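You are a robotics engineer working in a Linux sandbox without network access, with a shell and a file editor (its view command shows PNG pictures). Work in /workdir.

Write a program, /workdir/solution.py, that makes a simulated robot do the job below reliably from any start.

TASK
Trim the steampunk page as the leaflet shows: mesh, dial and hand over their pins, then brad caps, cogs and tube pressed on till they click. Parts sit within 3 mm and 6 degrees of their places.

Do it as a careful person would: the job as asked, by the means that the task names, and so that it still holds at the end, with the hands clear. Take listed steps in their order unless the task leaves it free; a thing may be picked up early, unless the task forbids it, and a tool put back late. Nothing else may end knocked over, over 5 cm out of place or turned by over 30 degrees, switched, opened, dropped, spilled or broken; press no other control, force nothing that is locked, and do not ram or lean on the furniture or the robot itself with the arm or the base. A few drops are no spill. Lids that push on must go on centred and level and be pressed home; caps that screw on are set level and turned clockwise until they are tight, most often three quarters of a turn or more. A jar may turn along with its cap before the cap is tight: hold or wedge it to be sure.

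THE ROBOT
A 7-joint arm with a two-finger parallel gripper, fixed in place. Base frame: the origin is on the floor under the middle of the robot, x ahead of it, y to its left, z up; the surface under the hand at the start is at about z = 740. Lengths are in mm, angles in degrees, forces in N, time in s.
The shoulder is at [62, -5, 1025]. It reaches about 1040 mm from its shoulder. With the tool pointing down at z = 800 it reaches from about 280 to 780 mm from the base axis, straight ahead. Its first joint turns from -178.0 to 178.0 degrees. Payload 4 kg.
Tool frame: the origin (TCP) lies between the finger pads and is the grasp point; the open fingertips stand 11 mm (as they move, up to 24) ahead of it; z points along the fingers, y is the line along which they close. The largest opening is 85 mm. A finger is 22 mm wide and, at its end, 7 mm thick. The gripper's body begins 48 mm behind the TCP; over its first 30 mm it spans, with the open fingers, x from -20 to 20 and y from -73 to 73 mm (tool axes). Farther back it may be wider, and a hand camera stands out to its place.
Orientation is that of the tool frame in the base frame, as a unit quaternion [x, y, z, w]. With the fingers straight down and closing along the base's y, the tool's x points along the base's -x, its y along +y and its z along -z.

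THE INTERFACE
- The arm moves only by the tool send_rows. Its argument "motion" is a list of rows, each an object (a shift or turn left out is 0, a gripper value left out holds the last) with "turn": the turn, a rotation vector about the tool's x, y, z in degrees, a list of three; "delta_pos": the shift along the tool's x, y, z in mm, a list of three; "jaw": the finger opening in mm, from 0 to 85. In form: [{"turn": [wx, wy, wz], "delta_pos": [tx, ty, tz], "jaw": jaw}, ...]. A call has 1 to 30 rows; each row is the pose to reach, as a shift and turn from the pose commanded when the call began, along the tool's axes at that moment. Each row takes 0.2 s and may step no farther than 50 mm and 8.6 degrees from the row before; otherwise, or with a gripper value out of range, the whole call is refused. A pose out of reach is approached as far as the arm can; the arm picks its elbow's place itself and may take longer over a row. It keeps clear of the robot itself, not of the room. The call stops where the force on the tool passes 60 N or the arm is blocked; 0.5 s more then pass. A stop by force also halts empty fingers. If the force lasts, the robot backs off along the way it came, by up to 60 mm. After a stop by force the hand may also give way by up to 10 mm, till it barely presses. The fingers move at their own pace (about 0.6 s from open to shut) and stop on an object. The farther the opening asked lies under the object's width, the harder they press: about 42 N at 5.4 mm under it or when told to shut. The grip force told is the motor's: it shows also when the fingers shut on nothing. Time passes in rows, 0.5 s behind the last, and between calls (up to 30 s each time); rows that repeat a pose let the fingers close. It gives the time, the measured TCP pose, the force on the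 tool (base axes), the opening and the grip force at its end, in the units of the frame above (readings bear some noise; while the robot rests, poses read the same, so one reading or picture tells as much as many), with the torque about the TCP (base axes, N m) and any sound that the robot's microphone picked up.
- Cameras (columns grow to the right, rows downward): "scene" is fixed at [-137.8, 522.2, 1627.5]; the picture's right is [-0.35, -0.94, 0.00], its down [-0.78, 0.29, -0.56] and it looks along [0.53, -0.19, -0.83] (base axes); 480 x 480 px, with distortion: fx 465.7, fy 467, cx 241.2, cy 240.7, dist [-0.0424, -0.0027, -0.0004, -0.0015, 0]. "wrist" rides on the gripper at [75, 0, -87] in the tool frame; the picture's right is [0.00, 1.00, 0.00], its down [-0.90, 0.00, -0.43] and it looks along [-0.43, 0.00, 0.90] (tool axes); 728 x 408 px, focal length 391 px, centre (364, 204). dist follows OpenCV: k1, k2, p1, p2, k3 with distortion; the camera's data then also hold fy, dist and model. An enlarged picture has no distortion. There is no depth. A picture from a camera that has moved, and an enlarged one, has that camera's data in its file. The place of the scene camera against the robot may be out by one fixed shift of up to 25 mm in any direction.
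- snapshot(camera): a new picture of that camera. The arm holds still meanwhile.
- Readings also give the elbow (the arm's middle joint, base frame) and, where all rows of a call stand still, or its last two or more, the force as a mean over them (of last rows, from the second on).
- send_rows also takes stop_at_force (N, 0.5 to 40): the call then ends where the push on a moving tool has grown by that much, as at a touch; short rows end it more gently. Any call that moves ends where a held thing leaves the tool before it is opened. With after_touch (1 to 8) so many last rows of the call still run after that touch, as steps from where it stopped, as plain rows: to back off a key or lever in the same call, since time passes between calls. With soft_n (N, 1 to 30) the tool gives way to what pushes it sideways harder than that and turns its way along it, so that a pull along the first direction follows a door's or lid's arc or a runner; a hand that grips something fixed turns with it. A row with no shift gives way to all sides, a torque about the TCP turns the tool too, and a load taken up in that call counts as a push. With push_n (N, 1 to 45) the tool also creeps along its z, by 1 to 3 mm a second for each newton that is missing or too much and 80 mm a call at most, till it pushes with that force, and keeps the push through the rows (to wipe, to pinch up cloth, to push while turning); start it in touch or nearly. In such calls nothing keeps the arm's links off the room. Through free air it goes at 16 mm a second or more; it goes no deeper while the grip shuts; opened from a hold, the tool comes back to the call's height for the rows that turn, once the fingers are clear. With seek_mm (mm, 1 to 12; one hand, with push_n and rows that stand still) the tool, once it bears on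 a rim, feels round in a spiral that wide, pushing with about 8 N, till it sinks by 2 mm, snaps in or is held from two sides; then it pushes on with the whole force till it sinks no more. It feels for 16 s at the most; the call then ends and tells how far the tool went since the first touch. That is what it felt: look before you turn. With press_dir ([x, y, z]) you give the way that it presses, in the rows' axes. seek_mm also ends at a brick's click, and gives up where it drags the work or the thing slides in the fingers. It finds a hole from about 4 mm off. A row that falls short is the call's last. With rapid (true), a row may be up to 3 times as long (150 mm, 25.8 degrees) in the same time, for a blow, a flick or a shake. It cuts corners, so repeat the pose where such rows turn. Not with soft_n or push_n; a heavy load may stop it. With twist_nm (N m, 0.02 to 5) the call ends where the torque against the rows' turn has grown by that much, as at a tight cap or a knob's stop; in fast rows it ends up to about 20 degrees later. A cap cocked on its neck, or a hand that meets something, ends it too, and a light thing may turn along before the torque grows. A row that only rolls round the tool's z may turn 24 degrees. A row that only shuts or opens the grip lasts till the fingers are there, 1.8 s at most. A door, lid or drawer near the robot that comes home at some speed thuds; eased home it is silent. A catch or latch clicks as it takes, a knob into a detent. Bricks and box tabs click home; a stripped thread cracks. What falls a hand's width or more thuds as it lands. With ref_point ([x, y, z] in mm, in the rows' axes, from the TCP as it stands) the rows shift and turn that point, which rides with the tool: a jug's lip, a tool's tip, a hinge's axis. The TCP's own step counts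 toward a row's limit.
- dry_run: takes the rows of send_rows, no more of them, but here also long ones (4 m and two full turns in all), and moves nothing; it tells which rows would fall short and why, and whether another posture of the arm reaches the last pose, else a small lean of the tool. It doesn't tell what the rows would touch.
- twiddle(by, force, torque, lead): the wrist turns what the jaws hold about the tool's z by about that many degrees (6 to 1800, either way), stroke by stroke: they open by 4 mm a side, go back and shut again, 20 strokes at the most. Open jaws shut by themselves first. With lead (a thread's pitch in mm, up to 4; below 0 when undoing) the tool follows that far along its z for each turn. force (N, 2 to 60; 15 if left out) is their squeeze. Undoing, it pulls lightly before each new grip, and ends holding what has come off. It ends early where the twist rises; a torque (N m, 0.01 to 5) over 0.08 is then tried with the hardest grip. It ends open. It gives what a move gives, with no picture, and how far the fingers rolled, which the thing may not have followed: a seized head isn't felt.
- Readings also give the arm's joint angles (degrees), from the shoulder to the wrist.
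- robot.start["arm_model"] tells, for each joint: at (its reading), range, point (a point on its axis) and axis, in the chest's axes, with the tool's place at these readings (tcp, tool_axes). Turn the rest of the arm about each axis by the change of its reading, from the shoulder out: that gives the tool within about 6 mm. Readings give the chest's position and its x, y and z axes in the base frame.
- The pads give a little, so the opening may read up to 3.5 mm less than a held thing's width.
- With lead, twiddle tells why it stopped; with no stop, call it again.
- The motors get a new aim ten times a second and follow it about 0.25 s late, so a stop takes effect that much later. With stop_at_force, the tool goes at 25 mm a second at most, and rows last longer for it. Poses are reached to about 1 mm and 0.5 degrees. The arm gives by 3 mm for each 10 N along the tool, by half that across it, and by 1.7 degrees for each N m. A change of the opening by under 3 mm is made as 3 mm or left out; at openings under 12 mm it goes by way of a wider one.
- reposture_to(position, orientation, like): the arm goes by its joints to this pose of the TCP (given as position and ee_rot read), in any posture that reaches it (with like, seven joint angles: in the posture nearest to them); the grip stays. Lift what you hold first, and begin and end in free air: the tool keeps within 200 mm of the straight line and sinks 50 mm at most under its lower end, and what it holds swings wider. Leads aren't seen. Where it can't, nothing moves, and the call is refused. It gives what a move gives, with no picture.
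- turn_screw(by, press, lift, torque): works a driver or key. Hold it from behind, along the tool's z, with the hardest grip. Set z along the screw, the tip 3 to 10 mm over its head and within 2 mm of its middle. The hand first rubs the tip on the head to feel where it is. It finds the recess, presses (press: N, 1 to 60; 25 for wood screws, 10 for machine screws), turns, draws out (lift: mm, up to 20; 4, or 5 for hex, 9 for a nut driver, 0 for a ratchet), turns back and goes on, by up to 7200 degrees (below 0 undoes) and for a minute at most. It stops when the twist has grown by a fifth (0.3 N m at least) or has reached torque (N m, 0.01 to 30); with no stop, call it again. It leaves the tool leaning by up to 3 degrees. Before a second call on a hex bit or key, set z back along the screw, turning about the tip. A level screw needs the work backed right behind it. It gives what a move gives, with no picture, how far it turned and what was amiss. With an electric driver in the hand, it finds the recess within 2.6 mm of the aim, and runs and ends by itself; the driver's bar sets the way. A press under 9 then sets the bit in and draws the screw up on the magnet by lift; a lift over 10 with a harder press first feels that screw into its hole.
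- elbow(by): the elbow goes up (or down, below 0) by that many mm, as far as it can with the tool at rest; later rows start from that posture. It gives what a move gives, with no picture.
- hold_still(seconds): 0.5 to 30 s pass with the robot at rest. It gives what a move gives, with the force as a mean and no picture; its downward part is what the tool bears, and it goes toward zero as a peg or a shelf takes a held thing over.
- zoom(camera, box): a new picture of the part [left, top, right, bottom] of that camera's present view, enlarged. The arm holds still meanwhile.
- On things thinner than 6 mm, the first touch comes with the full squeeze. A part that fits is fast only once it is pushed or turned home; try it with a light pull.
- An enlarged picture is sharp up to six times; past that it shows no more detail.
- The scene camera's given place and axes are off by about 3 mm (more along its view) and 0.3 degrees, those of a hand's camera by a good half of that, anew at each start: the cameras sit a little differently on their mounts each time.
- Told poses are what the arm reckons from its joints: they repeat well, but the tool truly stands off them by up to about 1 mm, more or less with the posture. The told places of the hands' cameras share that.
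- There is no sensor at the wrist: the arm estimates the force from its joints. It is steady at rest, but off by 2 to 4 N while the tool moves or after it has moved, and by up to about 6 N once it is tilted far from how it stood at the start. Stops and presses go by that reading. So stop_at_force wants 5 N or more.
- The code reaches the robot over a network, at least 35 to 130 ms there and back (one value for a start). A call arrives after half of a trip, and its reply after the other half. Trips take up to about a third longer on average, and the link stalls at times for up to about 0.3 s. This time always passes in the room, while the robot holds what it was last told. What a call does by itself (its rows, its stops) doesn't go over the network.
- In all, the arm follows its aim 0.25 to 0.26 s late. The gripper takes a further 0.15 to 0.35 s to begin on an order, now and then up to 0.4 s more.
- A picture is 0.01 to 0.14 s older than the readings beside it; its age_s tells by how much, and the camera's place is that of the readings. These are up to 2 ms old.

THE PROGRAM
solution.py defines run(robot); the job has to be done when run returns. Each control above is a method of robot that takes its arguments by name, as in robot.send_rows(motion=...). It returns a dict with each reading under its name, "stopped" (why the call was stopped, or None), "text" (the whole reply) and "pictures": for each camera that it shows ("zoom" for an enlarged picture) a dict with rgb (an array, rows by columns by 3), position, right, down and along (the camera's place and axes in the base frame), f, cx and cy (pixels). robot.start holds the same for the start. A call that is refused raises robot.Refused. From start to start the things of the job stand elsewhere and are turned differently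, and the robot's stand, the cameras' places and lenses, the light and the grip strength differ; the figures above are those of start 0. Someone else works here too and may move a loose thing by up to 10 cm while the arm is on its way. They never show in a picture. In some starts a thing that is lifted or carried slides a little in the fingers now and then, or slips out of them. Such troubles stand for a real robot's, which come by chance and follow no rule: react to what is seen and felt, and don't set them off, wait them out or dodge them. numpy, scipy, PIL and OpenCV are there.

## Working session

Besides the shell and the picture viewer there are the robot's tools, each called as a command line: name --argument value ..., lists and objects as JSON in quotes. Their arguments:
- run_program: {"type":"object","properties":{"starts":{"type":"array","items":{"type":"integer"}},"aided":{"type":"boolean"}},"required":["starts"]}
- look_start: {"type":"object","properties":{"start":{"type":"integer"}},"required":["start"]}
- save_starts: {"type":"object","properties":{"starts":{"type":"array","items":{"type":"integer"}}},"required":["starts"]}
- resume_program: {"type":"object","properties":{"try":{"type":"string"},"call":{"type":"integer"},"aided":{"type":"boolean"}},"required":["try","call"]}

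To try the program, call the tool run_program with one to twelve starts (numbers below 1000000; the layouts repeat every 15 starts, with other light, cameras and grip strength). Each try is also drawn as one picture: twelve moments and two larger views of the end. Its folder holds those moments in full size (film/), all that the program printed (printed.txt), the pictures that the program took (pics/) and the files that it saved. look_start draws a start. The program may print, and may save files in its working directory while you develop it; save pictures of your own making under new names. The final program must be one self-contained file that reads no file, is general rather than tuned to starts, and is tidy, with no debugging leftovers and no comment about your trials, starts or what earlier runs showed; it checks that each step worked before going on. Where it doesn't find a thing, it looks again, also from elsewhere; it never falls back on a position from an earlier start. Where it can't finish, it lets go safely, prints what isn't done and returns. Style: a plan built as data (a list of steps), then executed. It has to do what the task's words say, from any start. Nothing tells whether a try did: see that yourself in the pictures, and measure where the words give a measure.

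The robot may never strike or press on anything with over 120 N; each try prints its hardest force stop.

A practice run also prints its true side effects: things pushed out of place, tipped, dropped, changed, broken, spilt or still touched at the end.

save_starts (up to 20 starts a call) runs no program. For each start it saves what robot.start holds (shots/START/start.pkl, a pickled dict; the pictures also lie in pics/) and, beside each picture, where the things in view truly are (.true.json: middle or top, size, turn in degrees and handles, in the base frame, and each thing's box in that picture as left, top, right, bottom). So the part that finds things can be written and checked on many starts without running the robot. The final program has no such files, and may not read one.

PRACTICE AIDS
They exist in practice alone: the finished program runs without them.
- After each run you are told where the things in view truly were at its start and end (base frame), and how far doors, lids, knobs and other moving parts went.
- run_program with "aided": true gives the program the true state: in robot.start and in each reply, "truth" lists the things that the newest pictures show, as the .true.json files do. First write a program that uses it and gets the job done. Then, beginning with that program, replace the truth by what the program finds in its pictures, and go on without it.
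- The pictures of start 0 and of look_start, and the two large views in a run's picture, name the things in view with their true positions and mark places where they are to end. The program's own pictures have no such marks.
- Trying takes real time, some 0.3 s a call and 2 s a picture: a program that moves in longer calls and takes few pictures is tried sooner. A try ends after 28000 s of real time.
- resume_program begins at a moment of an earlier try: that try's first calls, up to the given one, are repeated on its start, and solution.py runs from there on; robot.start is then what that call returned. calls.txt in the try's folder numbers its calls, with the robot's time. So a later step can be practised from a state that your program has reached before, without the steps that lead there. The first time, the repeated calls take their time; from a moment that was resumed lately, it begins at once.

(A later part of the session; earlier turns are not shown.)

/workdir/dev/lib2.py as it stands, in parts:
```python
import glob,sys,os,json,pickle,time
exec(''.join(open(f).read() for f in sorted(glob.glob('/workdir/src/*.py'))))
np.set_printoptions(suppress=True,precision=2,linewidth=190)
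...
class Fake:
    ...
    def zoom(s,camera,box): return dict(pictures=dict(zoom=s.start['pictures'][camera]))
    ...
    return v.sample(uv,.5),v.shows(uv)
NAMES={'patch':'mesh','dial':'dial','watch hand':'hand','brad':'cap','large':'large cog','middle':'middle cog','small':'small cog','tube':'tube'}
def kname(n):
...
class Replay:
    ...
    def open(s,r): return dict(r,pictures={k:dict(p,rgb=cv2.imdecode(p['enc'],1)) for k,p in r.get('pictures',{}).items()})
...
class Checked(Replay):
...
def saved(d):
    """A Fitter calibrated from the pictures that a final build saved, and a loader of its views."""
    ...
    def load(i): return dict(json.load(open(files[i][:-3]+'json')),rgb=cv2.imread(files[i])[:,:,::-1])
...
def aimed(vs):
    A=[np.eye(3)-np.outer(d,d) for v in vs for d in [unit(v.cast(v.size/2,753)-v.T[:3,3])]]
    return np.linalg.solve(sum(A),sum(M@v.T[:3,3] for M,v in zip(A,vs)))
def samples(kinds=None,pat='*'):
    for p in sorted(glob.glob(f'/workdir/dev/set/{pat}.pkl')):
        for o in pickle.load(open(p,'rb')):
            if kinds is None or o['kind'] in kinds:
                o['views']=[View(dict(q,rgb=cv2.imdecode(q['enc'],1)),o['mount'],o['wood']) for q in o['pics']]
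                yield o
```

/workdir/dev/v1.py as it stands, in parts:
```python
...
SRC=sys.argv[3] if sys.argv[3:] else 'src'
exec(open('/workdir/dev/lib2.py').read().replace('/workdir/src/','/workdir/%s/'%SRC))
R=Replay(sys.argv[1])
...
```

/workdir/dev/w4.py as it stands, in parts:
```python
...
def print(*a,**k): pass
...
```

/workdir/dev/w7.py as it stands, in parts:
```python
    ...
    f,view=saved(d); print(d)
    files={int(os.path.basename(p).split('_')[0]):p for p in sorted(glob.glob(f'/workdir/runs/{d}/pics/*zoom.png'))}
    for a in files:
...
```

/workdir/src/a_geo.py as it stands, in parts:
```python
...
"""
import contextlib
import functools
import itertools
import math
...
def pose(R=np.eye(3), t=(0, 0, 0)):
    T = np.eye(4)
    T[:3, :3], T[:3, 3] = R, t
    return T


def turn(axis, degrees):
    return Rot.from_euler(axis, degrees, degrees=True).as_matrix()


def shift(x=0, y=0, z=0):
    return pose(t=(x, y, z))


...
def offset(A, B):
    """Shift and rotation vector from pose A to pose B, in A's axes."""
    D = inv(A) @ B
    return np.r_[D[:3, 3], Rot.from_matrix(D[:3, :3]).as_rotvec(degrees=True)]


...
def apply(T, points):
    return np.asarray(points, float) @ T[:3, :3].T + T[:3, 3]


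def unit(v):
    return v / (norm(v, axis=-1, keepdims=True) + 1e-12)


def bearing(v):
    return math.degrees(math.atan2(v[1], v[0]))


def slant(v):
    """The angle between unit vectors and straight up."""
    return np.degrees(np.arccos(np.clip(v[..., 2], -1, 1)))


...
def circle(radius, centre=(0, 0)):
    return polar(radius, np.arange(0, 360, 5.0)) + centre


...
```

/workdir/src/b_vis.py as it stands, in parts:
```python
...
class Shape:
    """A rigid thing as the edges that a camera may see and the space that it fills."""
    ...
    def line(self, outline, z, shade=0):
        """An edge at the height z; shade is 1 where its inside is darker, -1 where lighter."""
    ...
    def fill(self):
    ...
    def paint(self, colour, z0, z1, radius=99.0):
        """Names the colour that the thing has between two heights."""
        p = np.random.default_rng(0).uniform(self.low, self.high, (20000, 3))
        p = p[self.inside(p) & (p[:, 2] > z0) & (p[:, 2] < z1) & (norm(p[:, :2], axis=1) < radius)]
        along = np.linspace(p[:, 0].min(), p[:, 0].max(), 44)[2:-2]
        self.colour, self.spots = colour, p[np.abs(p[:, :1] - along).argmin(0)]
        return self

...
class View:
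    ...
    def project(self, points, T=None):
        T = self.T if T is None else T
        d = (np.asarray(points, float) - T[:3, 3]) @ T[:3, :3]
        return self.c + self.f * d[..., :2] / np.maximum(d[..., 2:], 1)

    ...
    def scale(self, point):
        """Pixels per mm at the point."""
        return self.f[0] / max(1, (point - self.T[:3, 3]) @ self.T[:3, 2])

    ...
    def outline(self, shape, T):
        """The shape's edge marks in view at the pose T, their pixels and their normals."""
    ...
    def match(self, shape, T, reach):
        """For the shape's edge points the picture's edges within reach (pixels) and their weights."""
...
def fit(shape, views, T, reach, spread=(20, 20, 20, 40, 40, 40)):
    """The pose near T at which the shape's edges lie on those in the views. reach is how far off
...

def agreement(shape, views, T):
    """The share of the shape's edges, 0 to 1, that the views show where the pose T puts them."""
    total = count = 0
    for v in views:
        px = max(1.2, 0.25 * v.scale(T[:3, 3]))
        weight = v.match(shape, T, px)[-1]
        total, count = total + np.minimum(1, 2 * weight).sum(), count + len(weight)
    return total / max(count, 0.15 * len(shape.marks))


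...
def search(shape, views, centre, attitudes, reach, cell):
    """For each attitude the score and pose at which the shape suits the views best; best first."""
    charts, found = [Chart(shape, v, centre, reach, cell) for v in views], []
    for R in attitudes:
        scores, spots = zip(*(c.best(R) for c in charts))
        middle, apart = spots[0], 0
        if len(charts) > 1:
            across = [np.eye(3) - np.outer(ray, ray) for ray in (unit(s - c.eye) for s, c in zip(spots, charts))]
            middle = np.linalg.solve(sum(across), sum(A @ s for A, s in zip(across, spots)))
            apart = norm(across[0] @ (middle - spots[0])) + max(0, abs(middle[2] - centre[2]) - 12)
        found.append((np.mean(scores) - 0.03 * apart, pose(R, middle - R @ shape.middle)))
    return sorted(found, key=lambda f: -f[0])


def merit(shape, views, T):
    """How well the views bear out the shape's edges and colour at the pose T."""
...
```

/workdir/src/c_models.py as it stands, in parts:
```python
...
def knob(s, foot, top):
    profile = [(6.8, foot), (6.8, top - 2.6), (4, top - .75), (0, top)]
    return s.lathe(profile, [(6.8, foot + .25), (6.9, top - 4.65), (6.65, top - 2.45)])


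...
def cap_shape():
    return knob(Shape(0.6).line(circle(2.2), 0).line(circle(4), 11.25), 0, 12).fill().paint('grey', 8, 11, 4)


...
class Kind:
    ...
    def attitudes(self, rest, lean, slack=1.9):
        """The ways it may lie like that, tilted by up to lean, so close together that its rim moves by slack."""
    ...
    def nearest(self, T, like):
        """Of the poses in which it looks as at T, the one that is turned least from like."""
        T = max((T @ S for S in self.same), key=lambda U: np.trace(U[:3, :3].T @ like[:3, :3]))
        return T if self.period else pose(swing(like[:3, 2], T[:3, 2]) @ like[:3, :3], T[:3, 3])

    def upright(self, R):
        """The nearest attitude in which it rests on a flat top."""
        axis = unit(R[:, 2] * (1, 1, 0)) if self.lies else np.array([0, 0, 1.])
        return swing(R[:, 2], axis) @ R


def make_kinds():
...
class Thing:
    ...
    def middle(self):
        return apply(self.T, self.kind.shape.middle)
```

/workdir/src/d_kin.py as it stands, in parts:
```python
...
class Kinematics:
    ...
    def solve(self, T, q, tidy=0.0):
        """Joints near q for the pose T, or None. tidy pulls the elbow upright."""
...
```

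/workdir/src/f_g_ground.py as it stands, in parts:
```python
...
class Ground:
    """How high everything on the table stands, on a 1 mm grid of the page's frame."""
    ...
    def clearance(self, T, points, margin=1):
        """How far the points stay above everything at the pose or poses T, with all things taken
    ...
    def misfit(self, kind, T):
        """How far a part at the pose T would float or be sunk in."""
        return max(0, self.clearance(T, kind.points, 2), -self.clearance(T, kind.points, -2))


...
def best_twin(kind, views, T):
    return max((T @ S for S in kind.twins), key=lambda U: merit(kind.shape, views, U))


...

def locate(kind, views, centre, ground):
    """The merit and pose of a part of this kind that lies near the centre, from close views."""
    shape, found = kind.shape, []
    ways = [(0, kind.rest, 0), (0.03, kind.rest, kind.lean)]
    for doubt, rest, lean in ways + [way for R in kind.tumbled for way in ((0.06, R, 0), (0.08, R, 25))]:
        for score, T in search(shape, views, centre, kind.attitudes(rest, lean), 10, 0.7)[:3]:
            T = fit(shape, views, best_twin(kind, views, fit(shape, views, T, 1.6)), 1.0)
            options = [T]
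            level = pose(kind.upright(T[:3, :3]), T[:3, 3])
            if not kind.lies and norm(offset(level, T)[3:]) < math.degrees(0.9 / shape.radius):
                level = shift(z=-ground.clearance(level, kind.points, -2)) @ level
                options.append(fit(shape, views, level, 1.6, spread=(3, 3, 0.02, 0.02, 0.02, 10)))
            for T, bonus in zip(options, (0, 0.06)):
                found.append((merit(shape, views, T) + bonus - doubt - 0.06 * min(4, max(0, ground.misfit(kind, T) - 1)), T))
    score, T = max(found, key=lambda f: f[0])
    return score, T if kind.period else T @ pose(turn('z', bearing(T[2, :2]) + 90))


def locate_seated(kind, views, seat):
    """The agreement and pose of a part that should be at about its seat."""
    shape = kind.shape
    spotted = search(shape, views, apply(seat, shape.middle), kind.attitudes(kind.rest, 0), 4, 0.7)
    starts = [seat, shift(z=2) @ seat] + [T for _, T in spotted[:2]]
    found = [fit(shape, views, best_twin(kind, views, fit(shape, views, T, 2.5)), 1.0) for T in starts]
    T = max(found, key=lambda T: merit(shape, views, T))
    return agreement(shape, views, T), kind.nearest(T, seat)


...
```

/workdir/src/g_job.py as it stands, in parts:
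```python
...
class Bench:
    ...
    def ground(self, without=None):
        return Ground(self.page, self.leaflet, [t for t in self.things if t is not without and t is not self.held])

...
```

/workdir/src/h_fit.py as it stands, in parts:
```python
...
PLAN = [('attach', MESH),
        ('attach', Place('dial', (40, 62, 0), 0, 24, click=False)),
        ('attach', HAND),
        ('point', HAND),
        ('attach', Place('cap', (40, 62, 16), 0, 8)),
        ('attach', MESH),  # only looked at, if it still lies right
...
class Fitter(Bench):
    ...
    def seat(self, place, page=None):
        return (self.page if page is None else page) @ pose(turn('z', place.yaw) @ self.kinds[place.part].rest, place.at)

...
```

```bash
cd /workdir; python - <<'E'
import re
p='src/a_geo.py'; s=open(p).read()
s=s.replace("import contextlib\n","import contextlib\nimport copy\n"); open(p,'w').write(s)
p='src/b_vis.py'; s=open(p).read()
s=s.replace('''def agreement(shape, views, T):''','''def reconcile(shape, views, T):
    """The arm strays a little between two looks. Gives both views shifted by that much, and the
    pose near T on which they then agree."""
    across = unit(np.cross(*(v.T[:3, 3] - T[:3, 3] for v in views)))
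    seen = [across @ (fit(shape, [v], T, 1.0, spread=(1, 1, 1, 0.3, 0.3, 0.3)) - T)[:3, 3] for v in views]
    stray, views = np.clip((seen[1] - seen[0]) / 2, -0.55, 0.55) * across, [copy.copy(v) for v in views]
    views[0].T, views[1].T = shift(*stray) @ views[0].T, shift(*-stray) @ views[1].T
    return views, fit(shape, views, shift(*np.mean(seen) * across) @ T, 1.0)


def agreement(shape, views, T):''')
open(p,'w').write(s)
p='src/f_g_ground.py'; s=open(p).read()
old=s[s.index('def locate(kind, views'):s.index('def locate_seated')]
new='''def locate(kind, pair, centre, ground):
    """The merit and pose of a part of this kind that lies near the centre, from a pair of close views."""
    shape, found = kind.shape, []
    ways = [(0, kind.rest, 0), (0.03, kind.rest, kind.lean)]
    for doubt, rest, lean in ways + [way for R in kind.tumbled for way in ((0.06, R, 0), (0.08, R, 25))]:
        for score, T in search(shape, pair, centre, kind.attitudes(rest, lean), 10, 0.7)[:3]:
            views, T = reconcile(shape, pair, best_twin(kind, pair, fit(shape, pair, T, 1.6)))
            options = [T]
            level = pose(kind.upright(T[:3, :3]), T[:3, 3])
            if not kind.lies and norm(offset(level, T)[3:]) < math.degrees(0.9 / shape.radius):
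                level = shift(z=-ground.clearance(level, kind.points, -2)) @ level
                options.append(fit(shape, views, level, 1.6, spread=(3, 3, 0.02, 0.02, 0.02, 10)))
            for T, bonus in zip(options, (0, 0.06)):
                found.append((merit(shape, views, T) + bonus - doubt - 0.06 * min(4, max(0, ground.misfit(kind, T) - 1)), T))
    score, T = max(found, key=lambda f: f[0])
    return score, T if kind.period else T @ pose(turn('z', bearing(T[2, :2]) + 90))


'''
open(p,'w').write(s.replace(old,new))
E
cat > dev/w8.py <<'E'
exec(open('/workdir/dev/lib2.py').read())
def capset():
    S=[]
    f,view=saved('056_start170')
    for a,b,tilt in ((183,185,0),(216,218,0),(245,247,170),(267,269,90),(272,274,90),(367,369,90),(371,373,90),(390,392,90),(394,396,90)):
        vs=[view(a),view(b)]; S.append(dict(run='170',i=a,views=vs,aim=aimed(vs),page=f.page,truth=dict(tilt=tilt,centre=None)))
    C=list(samples(('cap',)))
    S+=[o for o in C if (o['truth'].get('tilt') or 0)>5]+[o for o in C if (o['truth'].get('tilt') or 0)<=5][::8]
    return S
def trial(S,k,label):
    out=[]
    for o in S:
        s,T=locate(k,o['views'],o['aim'],Ground(o['page'],[(-330,240),(330,240)]))
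        tl=o['truth'].get('tilt') or 0; e=abs(slant(T[:3,2])-tl); o['T']=T
        out.append('%d:%.2f%s'%(tl,s,'' if e<8 else '(%d)'%slant(T[:3,2])))
    print(label,' '.join(out),flush=True)
if __name__=='__main__' and sys.argv[1:]:
    S=capset(); K=make_kinds(); k=K['cap']
    for v in sys.argv[1:]:
        t=time.time(); exec(v); trial(S,k,v+'\n'); print('%.1f s each'%((time.time()-t)/len(S)))
E
OMP_NUM_THREADS=1 timeout 570 python dev/w8.py "pass" "reconcile=lambda s,v,T:(v,fit(s,v,T,1.0))" > /tmp/a.txt & OMP_NUM_THREADS=1 timeout 570 python dev/w8.py "k.shape.paint('grey',4,8,2.5)" "k.shape.paint('grey',3,7,2.5)" > /tmp/b.txt; wait; cat /tmp/a.txt /tmp/b.txt
```

```text
calibrated [ 0.53  1.43  0.89  0.26  0.07 -0.12] [377.85 483.64 753.43] [ -0.05   0.02 -44.87] 0.47 [2115, 2202, 1740, 1788, 2045]
pass
 0:0.78 0:0.60 170:0.54 90:0.29(0) 90:0.38 90:0.43 90:0.30(33) 90:0.30(0) 90:0.21(26) 87:0.33(0) 87:0.41(9) 167:0.65 167:0.72 87:0.63 87:0.49(0) 87:0.66 87:0.64 87:0.57 87:0.57 0:0.89 0:0.89 0:0.90 0:0.90 0:0.54(175) 0:0.85 0:0.55 0:0.54 0:0.44(177) 0:0.84 0:0.88
1.3 s each
reconcile=lambda s,v,T:(v,fit(s,v,T,1.0))
 0:0.64 0:0.57 170:0.48 90:0.27(0) 90:0.34 90:0.32 90:0.29(34) 90:0.29(0) 90:0.24(25) 87:0.34(0) 87:0.42(9) 167:0.53 167:0.68 87:0.62 87:0.44(3) 87:0.65 87:0.65 87:0.56 87:0.56 0:0.89 0:0.73 0:0.85 0:0.88 0:0.62(179) 0:0.81 0:0.52 0:0.56 0:0.42(177) 0:0.83 0:0.87
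0.8 s each
calibrated [ 0.53  1.43  0.89  0.26  0.07 -0.12] [377.85 483.64 753.43] [ -0.05   0.02 -44.87] 0.47 [2115, 2202, 1740, 1788, 2045]
k.shape.paint('grey',4,8,2.5)
 0:0.79 0:0.60 170:0.61 90:0.39 90:0.51 90:0.54 90:0.51 90:0.43 90:0.44 87:0.66 87:0.61 167:0.78 167:0.77 87:0.72 87:0.74 87:0.71 87:0.71 87:0.68 87:0.67 0:0.89 0:0.89 0:0.91 0:0.90 0:0.51(23) 0:0.85 0:0.60 0:0.57(175) 0:0.49(176) 0:0.84 0:0.87
1.3 s each
k.shape.paint('grey',3,7,2.5)
 0:0.79 0:0.60 170:0.62 90:0.50 90:0.54 90:0.59 90:0.54 90:0.46 90:0.47 87:0.71 87:0.66 167:0.77 167:0.77 87:0.72 87:0.75 87:0.72 87:0.71 87:0.68 87:0.68 0:0.89 0:0.89 0:0.91 0:0.90 0:0.57(176) 0:0.85 0:0.60 0:0.59(175) 0:0.50(176) 0:0.84 0:0.86
1.3 s each
```

```bash
cd /workdir; sed -i "s/paint('grey', 8, 11, 4)/paint('grey', 3, 7, 2.5)/" src/c_models.py; cat > dev/w9.py <<'E'
a=__import__('sys').argv; A=a[1:]; del a[1:]
exec(open('/workdir/dev/w8.py').read())
S=capset(); k=make_kinds()['cap']; out=[]
for v in A: exec(v)
for o in S:
    g=Ground(o['page'],[(-330,240),(330,240)]); s,T=locate(k,o['views'],o['aim'],g)
    if s<0.62:
        print(o['run'],o['i'],'%.2f'%s,'%.0f'%slant(T[:3,2]),o['truth'].get('tilt'),o['truth']['centre'],apply(inv(o['page']),o['aim']).round())
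        vs,U=reconcile(k.shape,o['views'],T)
        for v in vs:
            c=v.project(apply(U,k.shape.middle)); im=cv2.resize(cv2.getRectSubPix(v.rgb,(150,150),tuple(map(float,c))),None,fx=2,fy=2,interpolation=cv2.INTER_CUBIC)
            uv=v.outline(k.shape,U)[1]; w=v.match(k.shape,U,max(1.2,.25*v.scale(U[:3,3])))[-1]
            for p,x in zip(uv,w): cv2.circle(im,tuple(((p-c+75)*2).astype(int).tolist()),1,(0,255,0) if x>.25 else (255,0,0),-1)
            out.append(im)
out+=[out[0]*0]*(-len(out)%6)
cv2.imwrite('/tmp/w9.png',np.vstack([np.hstack(out[i:i+6]) for i in range(0,len(out),6)])[:,:,::-1])
E
OMP_NUM_THREADS=1 python dev/w9.py
```

```text
calibrated [ 0.53  1.43  0.89  0.26  0.07 -0.12] [377.85 483.64 753.43] [ -0.05   0.02 -44.87] 0.47 [2115, 2202, 1740, 1788, 2045]
170 216 0.60 0 0 None [286.  -2.   1.]
170 245 0.62 168 170 None [203.  -8.   1.]
170 267 0.50 86 90 None [199.  -9.   4.]
170 272 0.54 87 90 None [199. -10.   4.]
170 367 0.59 87 90 None [198. -16.   2.]
170 371 0.54 87 90 None [197. -16.   2.]
170 390 0.46 87 90 None [ 183. -104.    2.]
170 394 0.47 86 90 None [ 183. -103.    1.]
048_start54 466 0.57 176 0 [380.0, 500.0, 775.0] [40. 59. 34.]
055_start125 325 0.60 2 0 [451.0, 500.0, 775.0] [41. 63. 25.]
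055_start144 383 0.59 176 0 [379.0, 500.0, 775.0] [40. 61. 24.]
055_start148 232 0.50 177 0 [380.0, 571.0, 775.0] [40. 59. 35.]
```

View /tmp/w9.png

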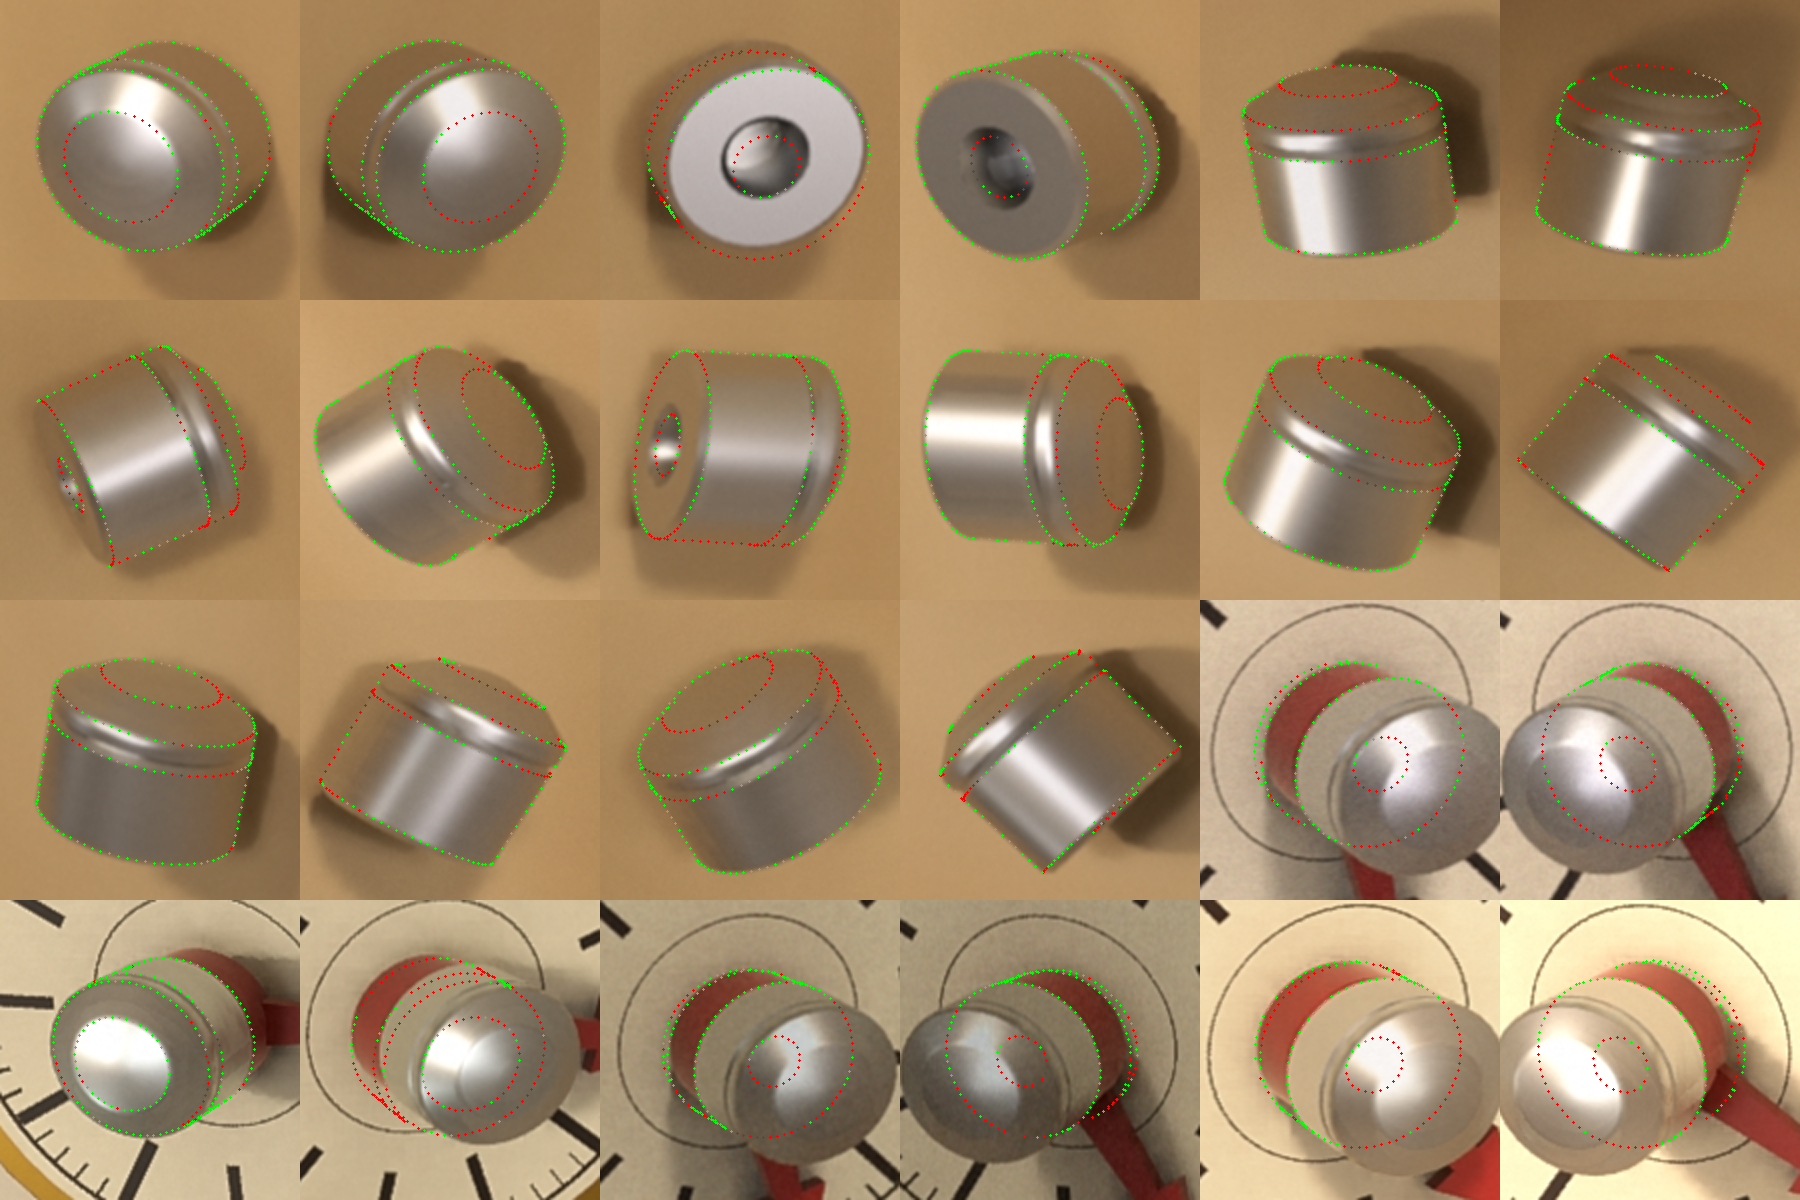

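```bash
cd /workdir; cat >> dev/w8.py <<'E'
E
python - <<'E'
p='/workdir/dev/w8.py'; s=open(p).read()
s=s.replace("C=list(samples(('cap',)))","C=[o for o in samples(('cap',)) if o['truth']['centre'][2]<770]")
s=s.replace("if __name__","""def mkrec(reach,spread=(1,1,1,.3,.3,.3)):
    def reconcile(shape, views, T):
        across = unit(np.cross(*(v.T[:3, 3] - T[:3, 3] for v in views)))
        seen = [across @ (fit(shape, [v], T, reach, spread=spread) - T)[:3, 3] for v in views]
        stray, views = np.clip((seen[1] - seen[0]) / 2, -0.55, 0.55) * across, [copy.copy(v) for v in views]
        views[0].T, views[1].T = shift(*stray) @ views[0].T, shift(*-stray) @ views[1].T
        return views, fit(shape, views, shift(*np.mean(seen) * across) @ T, 1.0)
    return reconcile
def mkcap(bore=2.2,ring=True):
    s=Shape(0.6).line(circle(bore), 0)
    if ring: s.line(circle(4), 11.25)
    return knob(s, 0, 12).fill().paint('grey', 3, 7, 2.5)
if __name__""")
open(p,'w').write(s)
E
OMP_NUM_THREADS=1 timeout 570 python dev/w8.py "pass" "reconcile=mkrec(1.6)" "reconcile=mkrec(1.6,(2,2,2,.3,.3,.3))" > /tmp/a.txt & OMP_NUM_THREADS=1 timeout 570 python dev/w8.py "reconcile=mkrec(1.6);k.shape=mkcap(2.8)" "k.shape=mkcap(3.0)" "k.shape=mkcap(2.6)" > /tmp/b.txt; wait; cat /tmp/a.txt /tmp/b.txt
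```

```text
calibrated [ 0.53  1.43  0.89  0.26  0.07 -0.12] [377.85 483.64 753.43] [ -0.05   0.02 -44.87] 0.47 [2115, 2202, 1740, 1788, 2045]
pass
 0:0.79 0:0.60 170:0.62 90:0.50 90:0.54 90:0.59 90:0.54 90:0.46 90:0.47 87:0.71 87:0.66 167:0.77 167:0.77 87:0.72 87:0.75 87:0.72 87:0.71 87:0.68 87:0.68 0:0.89 0:0.89 0:0.91 0:0.90 0:0.92 0:0.87 0:0.84
1.2 s each
reconcile=mkrec(1.6)
 0:0.79 0:0.83 170:0.62 90:0.55 90:0.54 90:0.59 90:0.53 90:0.46 90:0.47 87:0.71 87:0.69 167:0.77 167:0.73 87:0.72 87:0.75 87:0.72 87:0.70 87:0.70 87:0.68 0:0.89 0:0.87 0:0.91 0:0.90 0:0.92 0:0.88 0:0.84
1.3 s each
reconcile=mkrec(1.6,(2,2,2,.3,.3,.3))
 0:0.78 0:0.84 170:0.62 90:0.57 90:0.53 90:0.57 90:0.52 90:0.43 90:0.49 87:0.71 87:0.68 167:0.77 167:0.76 87:0.73 87:0.75 87:0.72 87:0.71 87:0.70 87:0.68 0:0.89 0:0.88 0:0.92 0:0.91 0:0.93 0:0.88 0:0.84
1.3 s each
calibrated [ 0.53  1.43  0.89  0.26  0.07 -0.12] [377.85 483.64 753.43] [ -0.05   0.02 -44.87] 0.47 [2115, 2202, 1740, 1788, 2045]
reconcile=mkrec(1.6);k.shape=mkcap(2.8)
 0:0.79 0:0.83 170:0.57 90:0.55 90:0.53 90:0.60 90:0.52 90:0.46 90:0.48 87:0.71 87:0.67 167:0.81 167:0.81 87:0.75 87:0.78 87:0.73 87:0.73 87:0.74 87:0.70 0:0.89 0:0.87 0:0.91 0:0.90 0:0.92 0:0.88 0:0.84
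1.4 s each
k.shape=mkcap(3.0)
 0:0.79 0:0.83 170:0.51 90:0.55 90:0.54 90:0.60 90:0.55 90:0.46 90:0.50 87:0.71 87:0.67 167:0.82 167:0.84 87:0.74 87:0.79 87:0.71 87:0.72 87:0.75 87:0.69 0:0.89 0:0.87 0:0.91 0:0.90 0:0.92 0:0.88 0:0.84
1.3 s each
k.shape=mkcap(2.6)
 0:0.79 0:0.83 170:0.59 90:0.55 90:0.53 90:0.59 90:0.52 90:0.46 90:0.50 87:0.71 87:0.68 167:0.78 167:0.76 87:0.74 87:0.75 87:0.71 87:0.72 87:0.70 87:0.68 0:0.89 0:0.87 0:0.91 0:0.90 0:0.92 0:0.88 0:0.84
1.3 s each
```

```bash
cd /workdir; sed -i "s/fit(shape, \[v\], T, 1.0, spread=(1, 1, 1, 0.3, 0.3, 0.3)) - T/fit(shape, [v], T, 1.6, spread=(1, 1, 1, 0.3, 0.3, 0.3)) - T/" src/b_vis.py; sed -i "s/line(circle(2.2), 0).line(circle(4), 11.25)/line(circle(2.9), 0).line(circle(4), 11.25)/" src/c_models.py
cat > dev/w10.py <<'E'
import sys
src=sys.argv[1]
exec(open('/workdir/dev/lib2.py').read().replace("/workdir/src/","/workdir/%s/"%src))
K=make_kinds(); R={}; rng=np.random.default_rng(0); n={}
for o in samples():
    k=K[o['kind']]; t=o['truth']
    if (np.abs(apply(inv(o['page']),np.array(t['centre'],float))[:2])<(100,130)).all() and (t.get('tilt') or 0)<2: continue
    g=Ground(o['page'],[(-330,240),(330,240)]); t0=time.time()
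    s,T=locate(k,o['views'],o['aim'],g); dt=time.time()-t0
    other=K[['cap','small cog','hand'][len(R)%3]]; fs=None
    if other is not k and o['kind'] in ('mesh','dial','tube','hand','cap'):
        fs=(other.name,locate(other,o['views'],o['aim'],g)[0])
    R[o['run'],o['i']]=dict(kind=k.name,s=s,T=T,mid=apply(T,k.shape.middle),truth=t,dt=dt,false=fs)
pickle.dump(R,open(f'/tmp/reg_{src}.pkl','wb')); print(len(R))
E
(OMP_NUM_THREADS=1 python dev/w10.py src & OMP_NUM_THREADS=1 python dev/w10.py src_bak_056; wait)
```

```text
Still running in the background as job /tmp/bash_jobs.1000/83ae1d05526f (pid 12343).
```

```bash
cd /workdir; cat /tmp/bash_jobs.1000/83ae1d05526f/std*; cat > dev/w11.py <<'E'
exec(open('/workdir/dev/lib2.py').read())
A=pickle.load(open('/tmp/reg_src_bak_056.pkl','rb')); B=pickle.load(open('/tmp/reg_src.pkl','rb'))
for kind in make_kinds():
    keys=[k for k in A if A[k]['kind']==kind]
    f=lambda R:np.percentile([R[k]['s'] for k in keys],(0,10,50)).round(2)
    print(kind,len(keys),f(A),'->',f(B),'dt %.1f %.1f'%(np.mean([A[k]['dt'] for k in keys]),np.mean([B[k]['dt'] for k in keys])))
    for k in keys:
        a,b=A[k],B[k]; d=norm(a['mid']-b['mid']); da=math.degrees(math.acos(min(1,a['T'][:3,2]@b['T'][:3,2])))
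        if kind=='tube': da=min(da,180-da)
        if d>0.7 or da>4 or b['s']<a['s']-.06 or b['s']<.5: print('    ',k,'%.2f -> %.2f'%(a['s'],b['s']),'d %.1f'%d,'tilt %.0f -> %.0f'%(slant(a['T'][:3,2]),slant(b['T'][:3,2])),a['truth'].get('tilt'),'err %.1f %.1f'%tuple(norm((x['mid']-a['truth']['centre'])[:2]) for x in (a,b)))
for o in ('cap','small cog','hand'):
    keys=[k for k in A if A[k]['false'] and A[k]['false'][0]==o]
    for kind in ('mesh','dial','tube','hand','cap'):
        kk=[k for k in keys if A[k]['kind']==kind]
        if kk: print('false',o,'on',kind,len(kk),*[np.percentile([R[k]['false'][1] for k in kk],(50,100)).round(2) for R in (A,B)])
E
python dev/w11.py
```

```text
342
342Traceback (most recent call last):
  File "/workdir/dev/w11.py", line 6, in <module>
    print(kind,len(keys),f(A),'->',f(B),'dt %.1f %.1f'%(np.mean([A[k]['dt'] for k in keys]),np.mean([B[k]['dt'] for k in keys])))
                         ~^^^
  File "/workdir/dev/w11.py", line 5, in <lambda>
    f=lambda R:np.percentile([R[k]['s'] for k in keys],(0,10,50)).round(2)
               ~~~~~~~~~~~~~^^^^^^^^^^^^^^^^^^^^^^^^^^^^^^^^^^^^^
    return _quantile_unchecked(
        a, q, axis, out, overwrite_input, method, keepdims, weights)
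    return _ureduce(a,
                    func=_quantile_ureduce_func,
    ...<5 lines>...
                    overwrite_input=overwrite_input,
                    method=method)
    r = func(a, **kwargs)
    result = _quantile(arr,
                       quantiles=q,
    ...<2 lines>...
                       out=out,
                       weights=wgt)
    slices_having_nans = np.isnan(arr[-1, ...])
                                  ~~~^^^^^^^^^
IndexError: index -1 is out of bounds for axis 0 with size 0
```

```bash
cd /workdir; sed -i "s/^    f=lambda R/    if not keys: continue\n    f=lambda R/" dev/w11.py; python dev/w11.py; python - <<'E'
import pickle,glob,collections
c=collections.Counter()
for p in glob.glob('/workdir/dev/set/*.pkl'):
    for o in pickle.load(open(p,'rb')): c[o['kind'],o['truth']['name']]+=1
print(c)
E
```

```text
large cog 19 [0.68 0.77 0.81] -> [0.78 0.78 0.82] dt 1.3 1.7
middle cog 20 [0.63 0.75 0.81] -> [0.77 0.79 0.85] dt 2.6 2.9
tube 26 [0.54 0.7  0.78] -> [0.7  0.73 0.81] dt 1.5 1.7
small cog 19 [0.44 0.49 0.67] -> [0.44 0.52 0.68] dt 0.5 0.7
     ('048_start54', 439) 0.44 -> 0.44 d 0.0 tilt 37 -> 37 40 err 0.7 0.7
hand 202 [0.39 0.63 0.78] -> [0.39 0.69 0.83] dt 3.8 5.3
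     ('051_start1', 96) 0.74 -> 0.73 d 0.5 tilt 86 -> 90 90 err 0.3 0.3
     ('051_start1', 144) 0.77 -> 0.93 d 0.8 tilt 2 -> 0 0 err 1.0 1.2
     ('051_start125', 247) 0.72 -> 0.72 d 1.2 tilt 90 -> 89 90 err 0.9 1.1
     ('051_start20', 79) 0.71 -> 0.84 d 0.7 tilt 179 -> 179 180 err 0.3 0.7
     ('051_start35', 180) 0.39 -> 0.39 d 0.3 tilt 93 -> 93 90 err 3.1 2.8
     ('051_start35', 184) 0.46 -> 0.46 d 0.5 tilt 83 -> 86 90 err 2.2 2.4
     ('051_start5', 95) 0.53 -> 0.70 d 0.3 tilt 81 -> 90 90 err 1.6 1.3
     ('051_start5', 755) 0.54 -> 0.57 d 0.9 tilt 89 -> 89 90 err 0.6 0.8
     ('051_start50', 47) 0.49 -> 0.58 d 1.3 tilt 98 -> 95 90 err 0.4 0.2
     ('052_start14', 304) 0.77 -> 0.84 d 0.3 tilt 3 -> 2 0 err 0.7 0.6
     ('052_start5', 281) 0.50 -> 0.79 d 0.9 tilt 179 -> 179 180 err 0.9 0.6
cap 56 [0.34 0.59 0.83] -> [0.67 0.75 0.86] dt 0.7 1.1
     ('048_start46', 249) 0.34 -> 0.71 d 2.3 tilt 0 -> 87 87 err 2.4 0.8
     ('048_start46', 253) 0.42 -> 0.67 d 1.2 tilt 10 -> 86 87 err 1.6 0.7
     ('048_start54', 486) 0.44 -> 0.78 d 0.6 tilt 4 -> 87 87 err 0.4 0.8
     ('055_start125', 186) 0.66 -> 0.82 d 1.2 tilt 0 -> 0 0 err 1.2 1.7
false cap on tube 8 [0.23 0.33] [0.25 0.32]
false cap on hand 67 [0.03 0.19] [0.05 0.21]
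false small cog on tube 8 [0.13 0.19] [0.13 0.19]
false small cog on hand 69 [-0.09  0.05] [-0.08  0.03]
false small cog on cap 18 [0.11 0.19] [0.11 0.18]
false hand on tube 10 [0.06 0.21] [0.08 0.2 ]
false hand on cap 19 [0.06 0.16] [0.06 0.15]
Counter({('hand', 'red watch hand'): 207, ('cap', 'silver brad cap'): 92, ('tube', 'teal glitter tube'): 26, ('small cog', 'small page cog'): 23, ('middle cog', 'middle page cog'): 20, ('large cog', 'large page cog'): 19, ('dial', 'pocket watch dial'): 16})
```

```bash
cd /workdir; python - <<'E'
import glob,re,collections,numpy as np
S=collections.defaultdict(list)
for p in sorted(glob.glob('runs/0[45]*/log.txt')):
    cur=None; fin=0
    for l in open(p):
        if l.startswith('== '): cur=' '.join(l.split()[1:3]) if 'final' not in l else 'final'
        m=re.match(r'\s+check ([\d.]+)',l)
        if m: S[cur].append(float(m.group(1)))
for k,v in S.items(): print(k,len(v),np.round(sorted(v)[:12],2),np.median(v))
E
grep -n "def between" -A12 src/a_geo.py
```

```text
attach mesh 20 [0.34 0.4  0.81 0.83 0.84 0.84 0.85 0.85 0.85 0.85 0.85 0.86] 0.85
attach dial 9 [0.75 0.79 0.8  0.84 0.86 0.87 0.87 0.89 0.89] 0.86
attach hand 9 [0.81 0.82 0.84 0.85 0.86 0.87 0.88 0.89 0.9 ] 0.86
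point hand 27 [0.74 0.79 0.8  0.81 0.81 0.81 0.82 0.82 0.82 0.82 0.83 0.84] 0.84
attach cap 31 [0.4  0.45 0.46 0.49 0.65 0.72 0.72 0.73 0.74 0.74 0.75 0.76] 0.79
attach large 9 [0.67 0.78 0.8  0.83 0.84 0.84 0.86 0.86 0.88] 0.84
attach middle 9 [0.62 0.7  0.73 0.74 0.77 0.83 0.83 0.86 0.86] 0.77
attach small 11 [0.63 0.65 0.65 0.66 0.66 0.67 0.68 0.68 0.69 0.73 0.76] 0.67
attach tube 9 [0.75 0.76 0.76 0.77 0.77 0.79 0.8  0.85 0.85] 0.77
final 90 [0.62 0.65 0.66 0.67 0.69 0.71 0.71 0.71 0.71 0.71 0.71 0.71] 0.81
52:def between(A, B, step):
53-    """Poses on the straight way from A to B, at most step mm and 7 degrees apart."""
54-    x = offset(A, B)
55-    n = max(1, math.ceil(norm(x[:3]) / step), math.ceil(norm(x[3:]) / 7))
56-    return [A @ nudge(x * k / n) for k in range(1, n + 1)]
57-
58-
59-def apply(T, points):
60-    return np.asarray(points, float) @ T[:3, :3].T + T[:3, 3]
61-
62-
63-def unit(v):
64-    return v / (norm(v, axis=-1, keepdims=True) + 1e-12)
```

```bash
cd /workdir; python - <<'E'
p='src/b_vis.py'; s=open(p).read()
old=s[s.index('def reconcile'):s.index('def agreement')]
new='''def meet(views, spots):
    """The point nearest to the views' lines of sight to the spots, and the way to it from each line."""
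    across = [np.eye(3) - np.outer(ray, ray) for ray in (unit(s - v.T[:3, 3]) for v, s in zip(views, spots))]
    point = np.linalg.solve(sum(across), sum(A @ s for A, s in zip(across, spots)))
    return point, [A @ (point - s) for A, s in zip(across, spots)]


def reconcile(shape, views, T):
    """The arm strays a little between looks. Gives the views shifted by that much, and the pose
    near T on which they then agree."""
    point, strays = meet(views, [fit(shape, [v], T, 1.6, spread=(1, 1, 1, 0.3, 0.3, 0.3))[:3, 3] for v in views])
    views = [copy.copy(v) for v in views]
    for v, stray in zip(views, strays):
        v.T = shift(*stray / max(1, norm(stray) / 0.55)) @ v.T
    return views, fit(shape, views, pose(T[:3, :3], point), 1.0)


'''
s=s.replace(old,new)
old=s[s.index("            across = [np.eye(3) - np.outer(ray, ray) for ray in (unit(s - c.eye)"):s.index("        found.append((np.mean(scores)")]
new='''            middle, strays = meet(views, spots)
            apart = norm(strays[0]) + max(0, abs(middle[2] - centre[2]) - 12)
'''
s=s.replace(old,new); open(p,'w').write(s)
p='src/f_g_ground.py'; s=open(p).read()
old=s[s.index("    found = [fit(shape, views, best_twin(kind, views, fit(shape, views, T, 2.5))"):s.index("    return agreement(shape, views, T), kind.nearest(T, seat)")]
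new='''    found = [reconcile(shape, views, best_twin(kind, views, fit(shape, views, T, 2.5))) for T in starts]
    views, T = max(found, key=lambda f: merit(shape, *f))
'''
s=s.replace(old,new); open(p,'w').write(s)
E
cat > dev/w12.py <<'E'
import sys
src=sys.argv[1]
exec(open('/workdir/dev/lib2.py').read().replace("/workdir/src/","/workdir/%s/"%src))
K=make_kinds(); R={}
places=list(dict.fromkeys(p for _,p in PLAN))
for d in sys.argv[2:]:
    f,view=saved(d)
    files={int(os.path.basename(p).split('_')[0]):p for p in sorted(glob.glob(f'/workdir/runs/{d}/pics/*zoom.png'))}
    for a in files:
        if a+2 not in files: continue
        vs=[view(a),view(a+2)]
        if abs(norm(vs[0].T[:3,3]-vs[1].T[:3,3])-146)>5 or norm(offset(vs[0].T,vs[1].T)[3:])>2: continue
        c=aimed(vs)
        dist=lambda p:norm(apply(f.seat(p),K[p.part].shape.middle)-c)
        p=min(places,key=dist)
        if dist(p)<3:
            k=K[p.part]; page=fit(f.artwork,vs,f.page,1.6,spread=(1,1,.3,.02,.02,.1)); seat=f.seat(p,page)
            s,T=locate_seated(k,vs,seat); R[d,a]=('seat',p.part,s,T[:3,3]-seat[:3,3],offset(seat,T)[3:])
        elif a<100 and 745<c[2]<765:
            for k in (K['mesh'],K['dial']):
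                if abs(vs[0].size[1]/vs[0].scale(c)-k.field)<5:
                    s,T=locate(k,vs,c,f.ground()); R[d,a]=('loose',k.name,s,apply(inv(f.page),T[:3,3]),Rot.from_matrix(T[:3,:3]).as_euler('xyz',degrees=True))
pickle.dump(R,open(f'/tmp/seat_{src}.pkl','wb'))
E
D="056_start170 056_start169 056_start166 056_start167 056_start163"; (OMP_NUM_THREADS=1 timeout 570 python dev/w12.py src $D & OMP_NUM_THREADS=1 timeout 570 python dev/w12.py src_bak_056 $D; wait) | grep -v calib; python - <<'E'
import pickle,numpy as np
np.set_printoptions(suppress=True,precision=1,linewidth=190)
A=pickle.load(open('/tmp/seat_src_bak_056.pkl','rb')); B=pickle.load(open('/tmp/seat_src.pkl','rb'))
for k in A:
    a,b=A[k],B[k]
    if a[0]=='loose' or abs(a[2]-b[2])>.07 or b[2]<.6 or np.abs(a[3]-b[3]).max()>.5 or np.abs(a[4]-b[4]).max()>1.5: print(k[0][-3:],k[1],a[0],a[1],'%.2f>%.2f'%(a[2],b[2]),a[3],b[3],a[4],b[4])
print(len(A))
E
```

```text
1
```

```bash
cd /workdir; python - <<'E'
p='dev/w12.py'; s=open(p).read()
s=s.replace("c=aimed(vs)","c=(vs[0].told[:3,3]+vs[1].told[:3,3])/2+180*vs[0].told[:3,:3]@(unit(np.array([math.tan(math.radians(24)),-.2,1]))*(0,1,1))")
s=s.replace("if abs(vs[0].size[1]/vs[0].scale(c)-k.field)<5:","if abs(vs[0].size[1]/vs[0].scale(c)-k.field)<3:")
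open(p,'w').write(s)
E
cat > /tmp/cmp.py <<'E'
import pickle,numpy as np
np.set_printoptions(suppress=True,precision=1,linewidth=190)
A=pickle.load(open('/tmp/seat_src_bak_056.pkl','rb')); B=pickle.load(open('/tmp/seat_src.pkl','rb'))
for k in A:
    a,b=A[k],B[k]
    if a[0]=='loose' or abs(a[2]-b[2])>.07 or b[2]<.6 or np.abs(a[3]-b[3]).max()>.5 or np.abs(a[4]-b[4]).max()>1.5: print(k[0][-3:],k[1],a[0],a[1],'%.2f>%.2f'%(a[2],b[2]),a[3],b[3],a[4],b[4])
print(len(A))
E
D="056_start170 056_start169 056_start166 056_start167 056_start163"; (OMP_NUM_THREADS=1 timeout 570 python dev/w12.py src $D & OMP_NUM_THREADS=1 timeout 570 python dev/w12.py src_bak_056 $D; wait) | grep -v calib; python /tmp/cmp.py
```

```text
170 38 loose mesh 0.77>0.79 [-164.4   65.7    2.9] [-164.4   65.6    3.1] [  0.    0.2 135.2] [  0.2   0.2 135.1]
170 71 loose dial 0.85>0.91 [231.2 101.4  -4. ] [231.2 101.4  -3.9] [  0.    0.  101.8] [  0.    0.  101.5]
170 97 seat dial 0.69>0.85 [-0.1 -0.3  0.1] [-0.1 -0.4  0.2] [ 0.1 -0.3  0.5] [0.  0.1 0.2]
170 1327 seat mesh 0.67>0.85 [ 0.3  0.3 -0.4] [ 0.5  0.5 -0.7] [ 0.1 -0.4 -0.1] [ 0.  -0.2 -0.1]
170 1331 seat dial 0.57>0.74 [-0.2 -0.2  0.4] [-0.3 -0.2  0.4] [0.1 0.2 0.6] [ 0.5 -0.3  0.4]
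170 1335 seat hand 0.53>0.59 [ 0.6 -0.2 -0.8] [0.4 0.4 0.6] [-1.5 -3.5  3.7] [0.2 1.5 1.3]
170 1339 seat cap 0.64>0.88 [ 0.7 -0.5  2.1] [ 0.6 -0.1  1. ] [ 0.7 -0.6 -0. ] [ 0.4 -0.2 -0. ]
170 172 seat hand 0.71>0.83 [ 0.4 -0.1  0.4] [ 0.4 -0.2  0.1] [0.5 0.  2.1] [-0.2 -0.2  1.6]
170 179 seat hand 0.58>0.84 [ 1.4 -0.4 -0.5] [ 1.1 -0.2 -0.8] [ 0.  -0.8  0.6] [-0.  -1.2  1. ]
170 317 seat cap 0.62>0.82 [0.2 0.2 1.4] [0.6 0.1 1.5] [ 0.4 -0.3 -0. ] [ 0.5 -0.6 -0. ]
170 333 seat mesh 0.69>0.83 [ 0.6  0.6 -0.8] [ 0.8  0.5 -0.7] [-0.  -0.2 -0.2] [-0.  -0.3 -0.2]
169 37 loose mesh 0.80>0.81 [-165.2   65.     2.9] [-165.2   65.     3. ] [ 0.1  0.1 90. ] [ 0.1  0.2 90.1]
169 99 loose dial 0.84>0.88 [81.6 74.2  3.1] [81.7 74.2  3.1] [   2.7   -5.2 -118.5] [   2.8   -5.1 -118.7]
166 38 loose mesh 0.88>0.92 [-165.2   64.8    4. ] [-165.3   64.8    4. ] [ -0.  -0. 135.] [ -0.   -0.  134.9]
166 71 loose dial 0.63>0.63 [150.9 145.2  -4.1] [151.  145.2  -4.1] [  0.1  -0.  146. ] [  0.1   0.  145.9]
166 97 seat dial 0.77>0.89 [ 0.5 -0.3  0.4] [ 0.4 -0.3  0.4] [-0.2  0.3 -0.1] [ 0.4 -0.1 -0.2]
166 353 seat middle cog 0.71>0.87 [-0.2 -0.5  1.5] [-0.2 -0.3  1.5] [-0.1 -0.5  0.8] [-0.  -0.1  0.9]
167 38 loose mesh 0.77>0.78 [-165.    64.7    3.5] [-165.    64.6    3.5] [  0.1  -0.4 134.9] [  0.2  -0.5 134.8]
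167 71 loose dial 0.89>0.91 [211.1  94.1  -3.9] [211.1  94.1  -3.9] [-0.  -0.  83.8] [-0.  -0.  83.7]
167 438 seat hand 0.46>0.50 [-0.1 -0.  -0. ] [ 0.2 -0.2 -0.2] [-1.9 -0.1 32.2] [-2.1 -1.7 32.7]
167 442 seat hand 0.57>0.58 [ 0.4 -0.2  0.7] [ 0.4 -0.3  0.6] [-3.3 -0.3 32.7] [-3.7 -0.7 32.7]
167 455 seat hand 0.54>0.57 [-0.3 -0.6  0.4] [-0.3 -0.5  0.5] [-4.9  0.6  9.3] [-5.   0.8  8.6]
167 493 seat large cog 0.73>0.84 [0.2 0.1 0.1] [0.  0.1 0.1] [ 0.2  0.2 -0.2] [ 0.2  0.1 -0.2]
167 497 seat middle cog 0.74>0.84 [0.1 0.  0.2] [-0.   0.1  0.2] [-0.1  0.5  0.2] [0.1 0.2 0.1]
163 39 loose mesh 0.77>0.81 [-164.8   65.     3.2] [-164.9   65.1    3.2] [ -0.1   0.1 134.9] [ -0.    0.3 135. ]
163 72 loose dial 0.92>0.93 [221.4  69.4  -4. ] [221.4  69.4  -4. ] [-0.   0.  35.5] [-0.   0.  35.6]
163 136 seat hand 0.73>0.82 [-0.1  0.5 -0.2] [-0.2  0.3 -0.4] [ 1.3 -0.1 -8.2] [-1.  -0.5 -7.6]
163 141 seat hand 0.72>0.80 [-0.1  0.4  0.3] [-0.2  0.3  0. ] [ 0.5 -1.9 -7.3] [-0.6 -0.6 -7.8]
163 428 seat hand 0.51>0.52 [-0.4 -0.5  0.3] [-0.4 -0.5  0.3] [-4.6 -0.1 10.4] [-4.7 -0.  10.3]
163 432 seat hand 0.57>0.57 [-0.2 -0.5  0.5] [-0.3 -0.5  0.5] [-7.   0.4 10.4] [-7.   0.3 10.4]
163 441 seat hand 0.56>0.57 [-0.1  0.5  0.4] [-0.1  0.5  0.4] [ 1.4 -0.5 -8.4] [ 1.3 -0.4 -8.4]
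163 445 seat hand 0.57>0.58 [-0.   0.4  0.6] [-0.   0.5  0.5] [-0.5  0.8 -8.6] [-0.2  0.7 -8.6]
118
```

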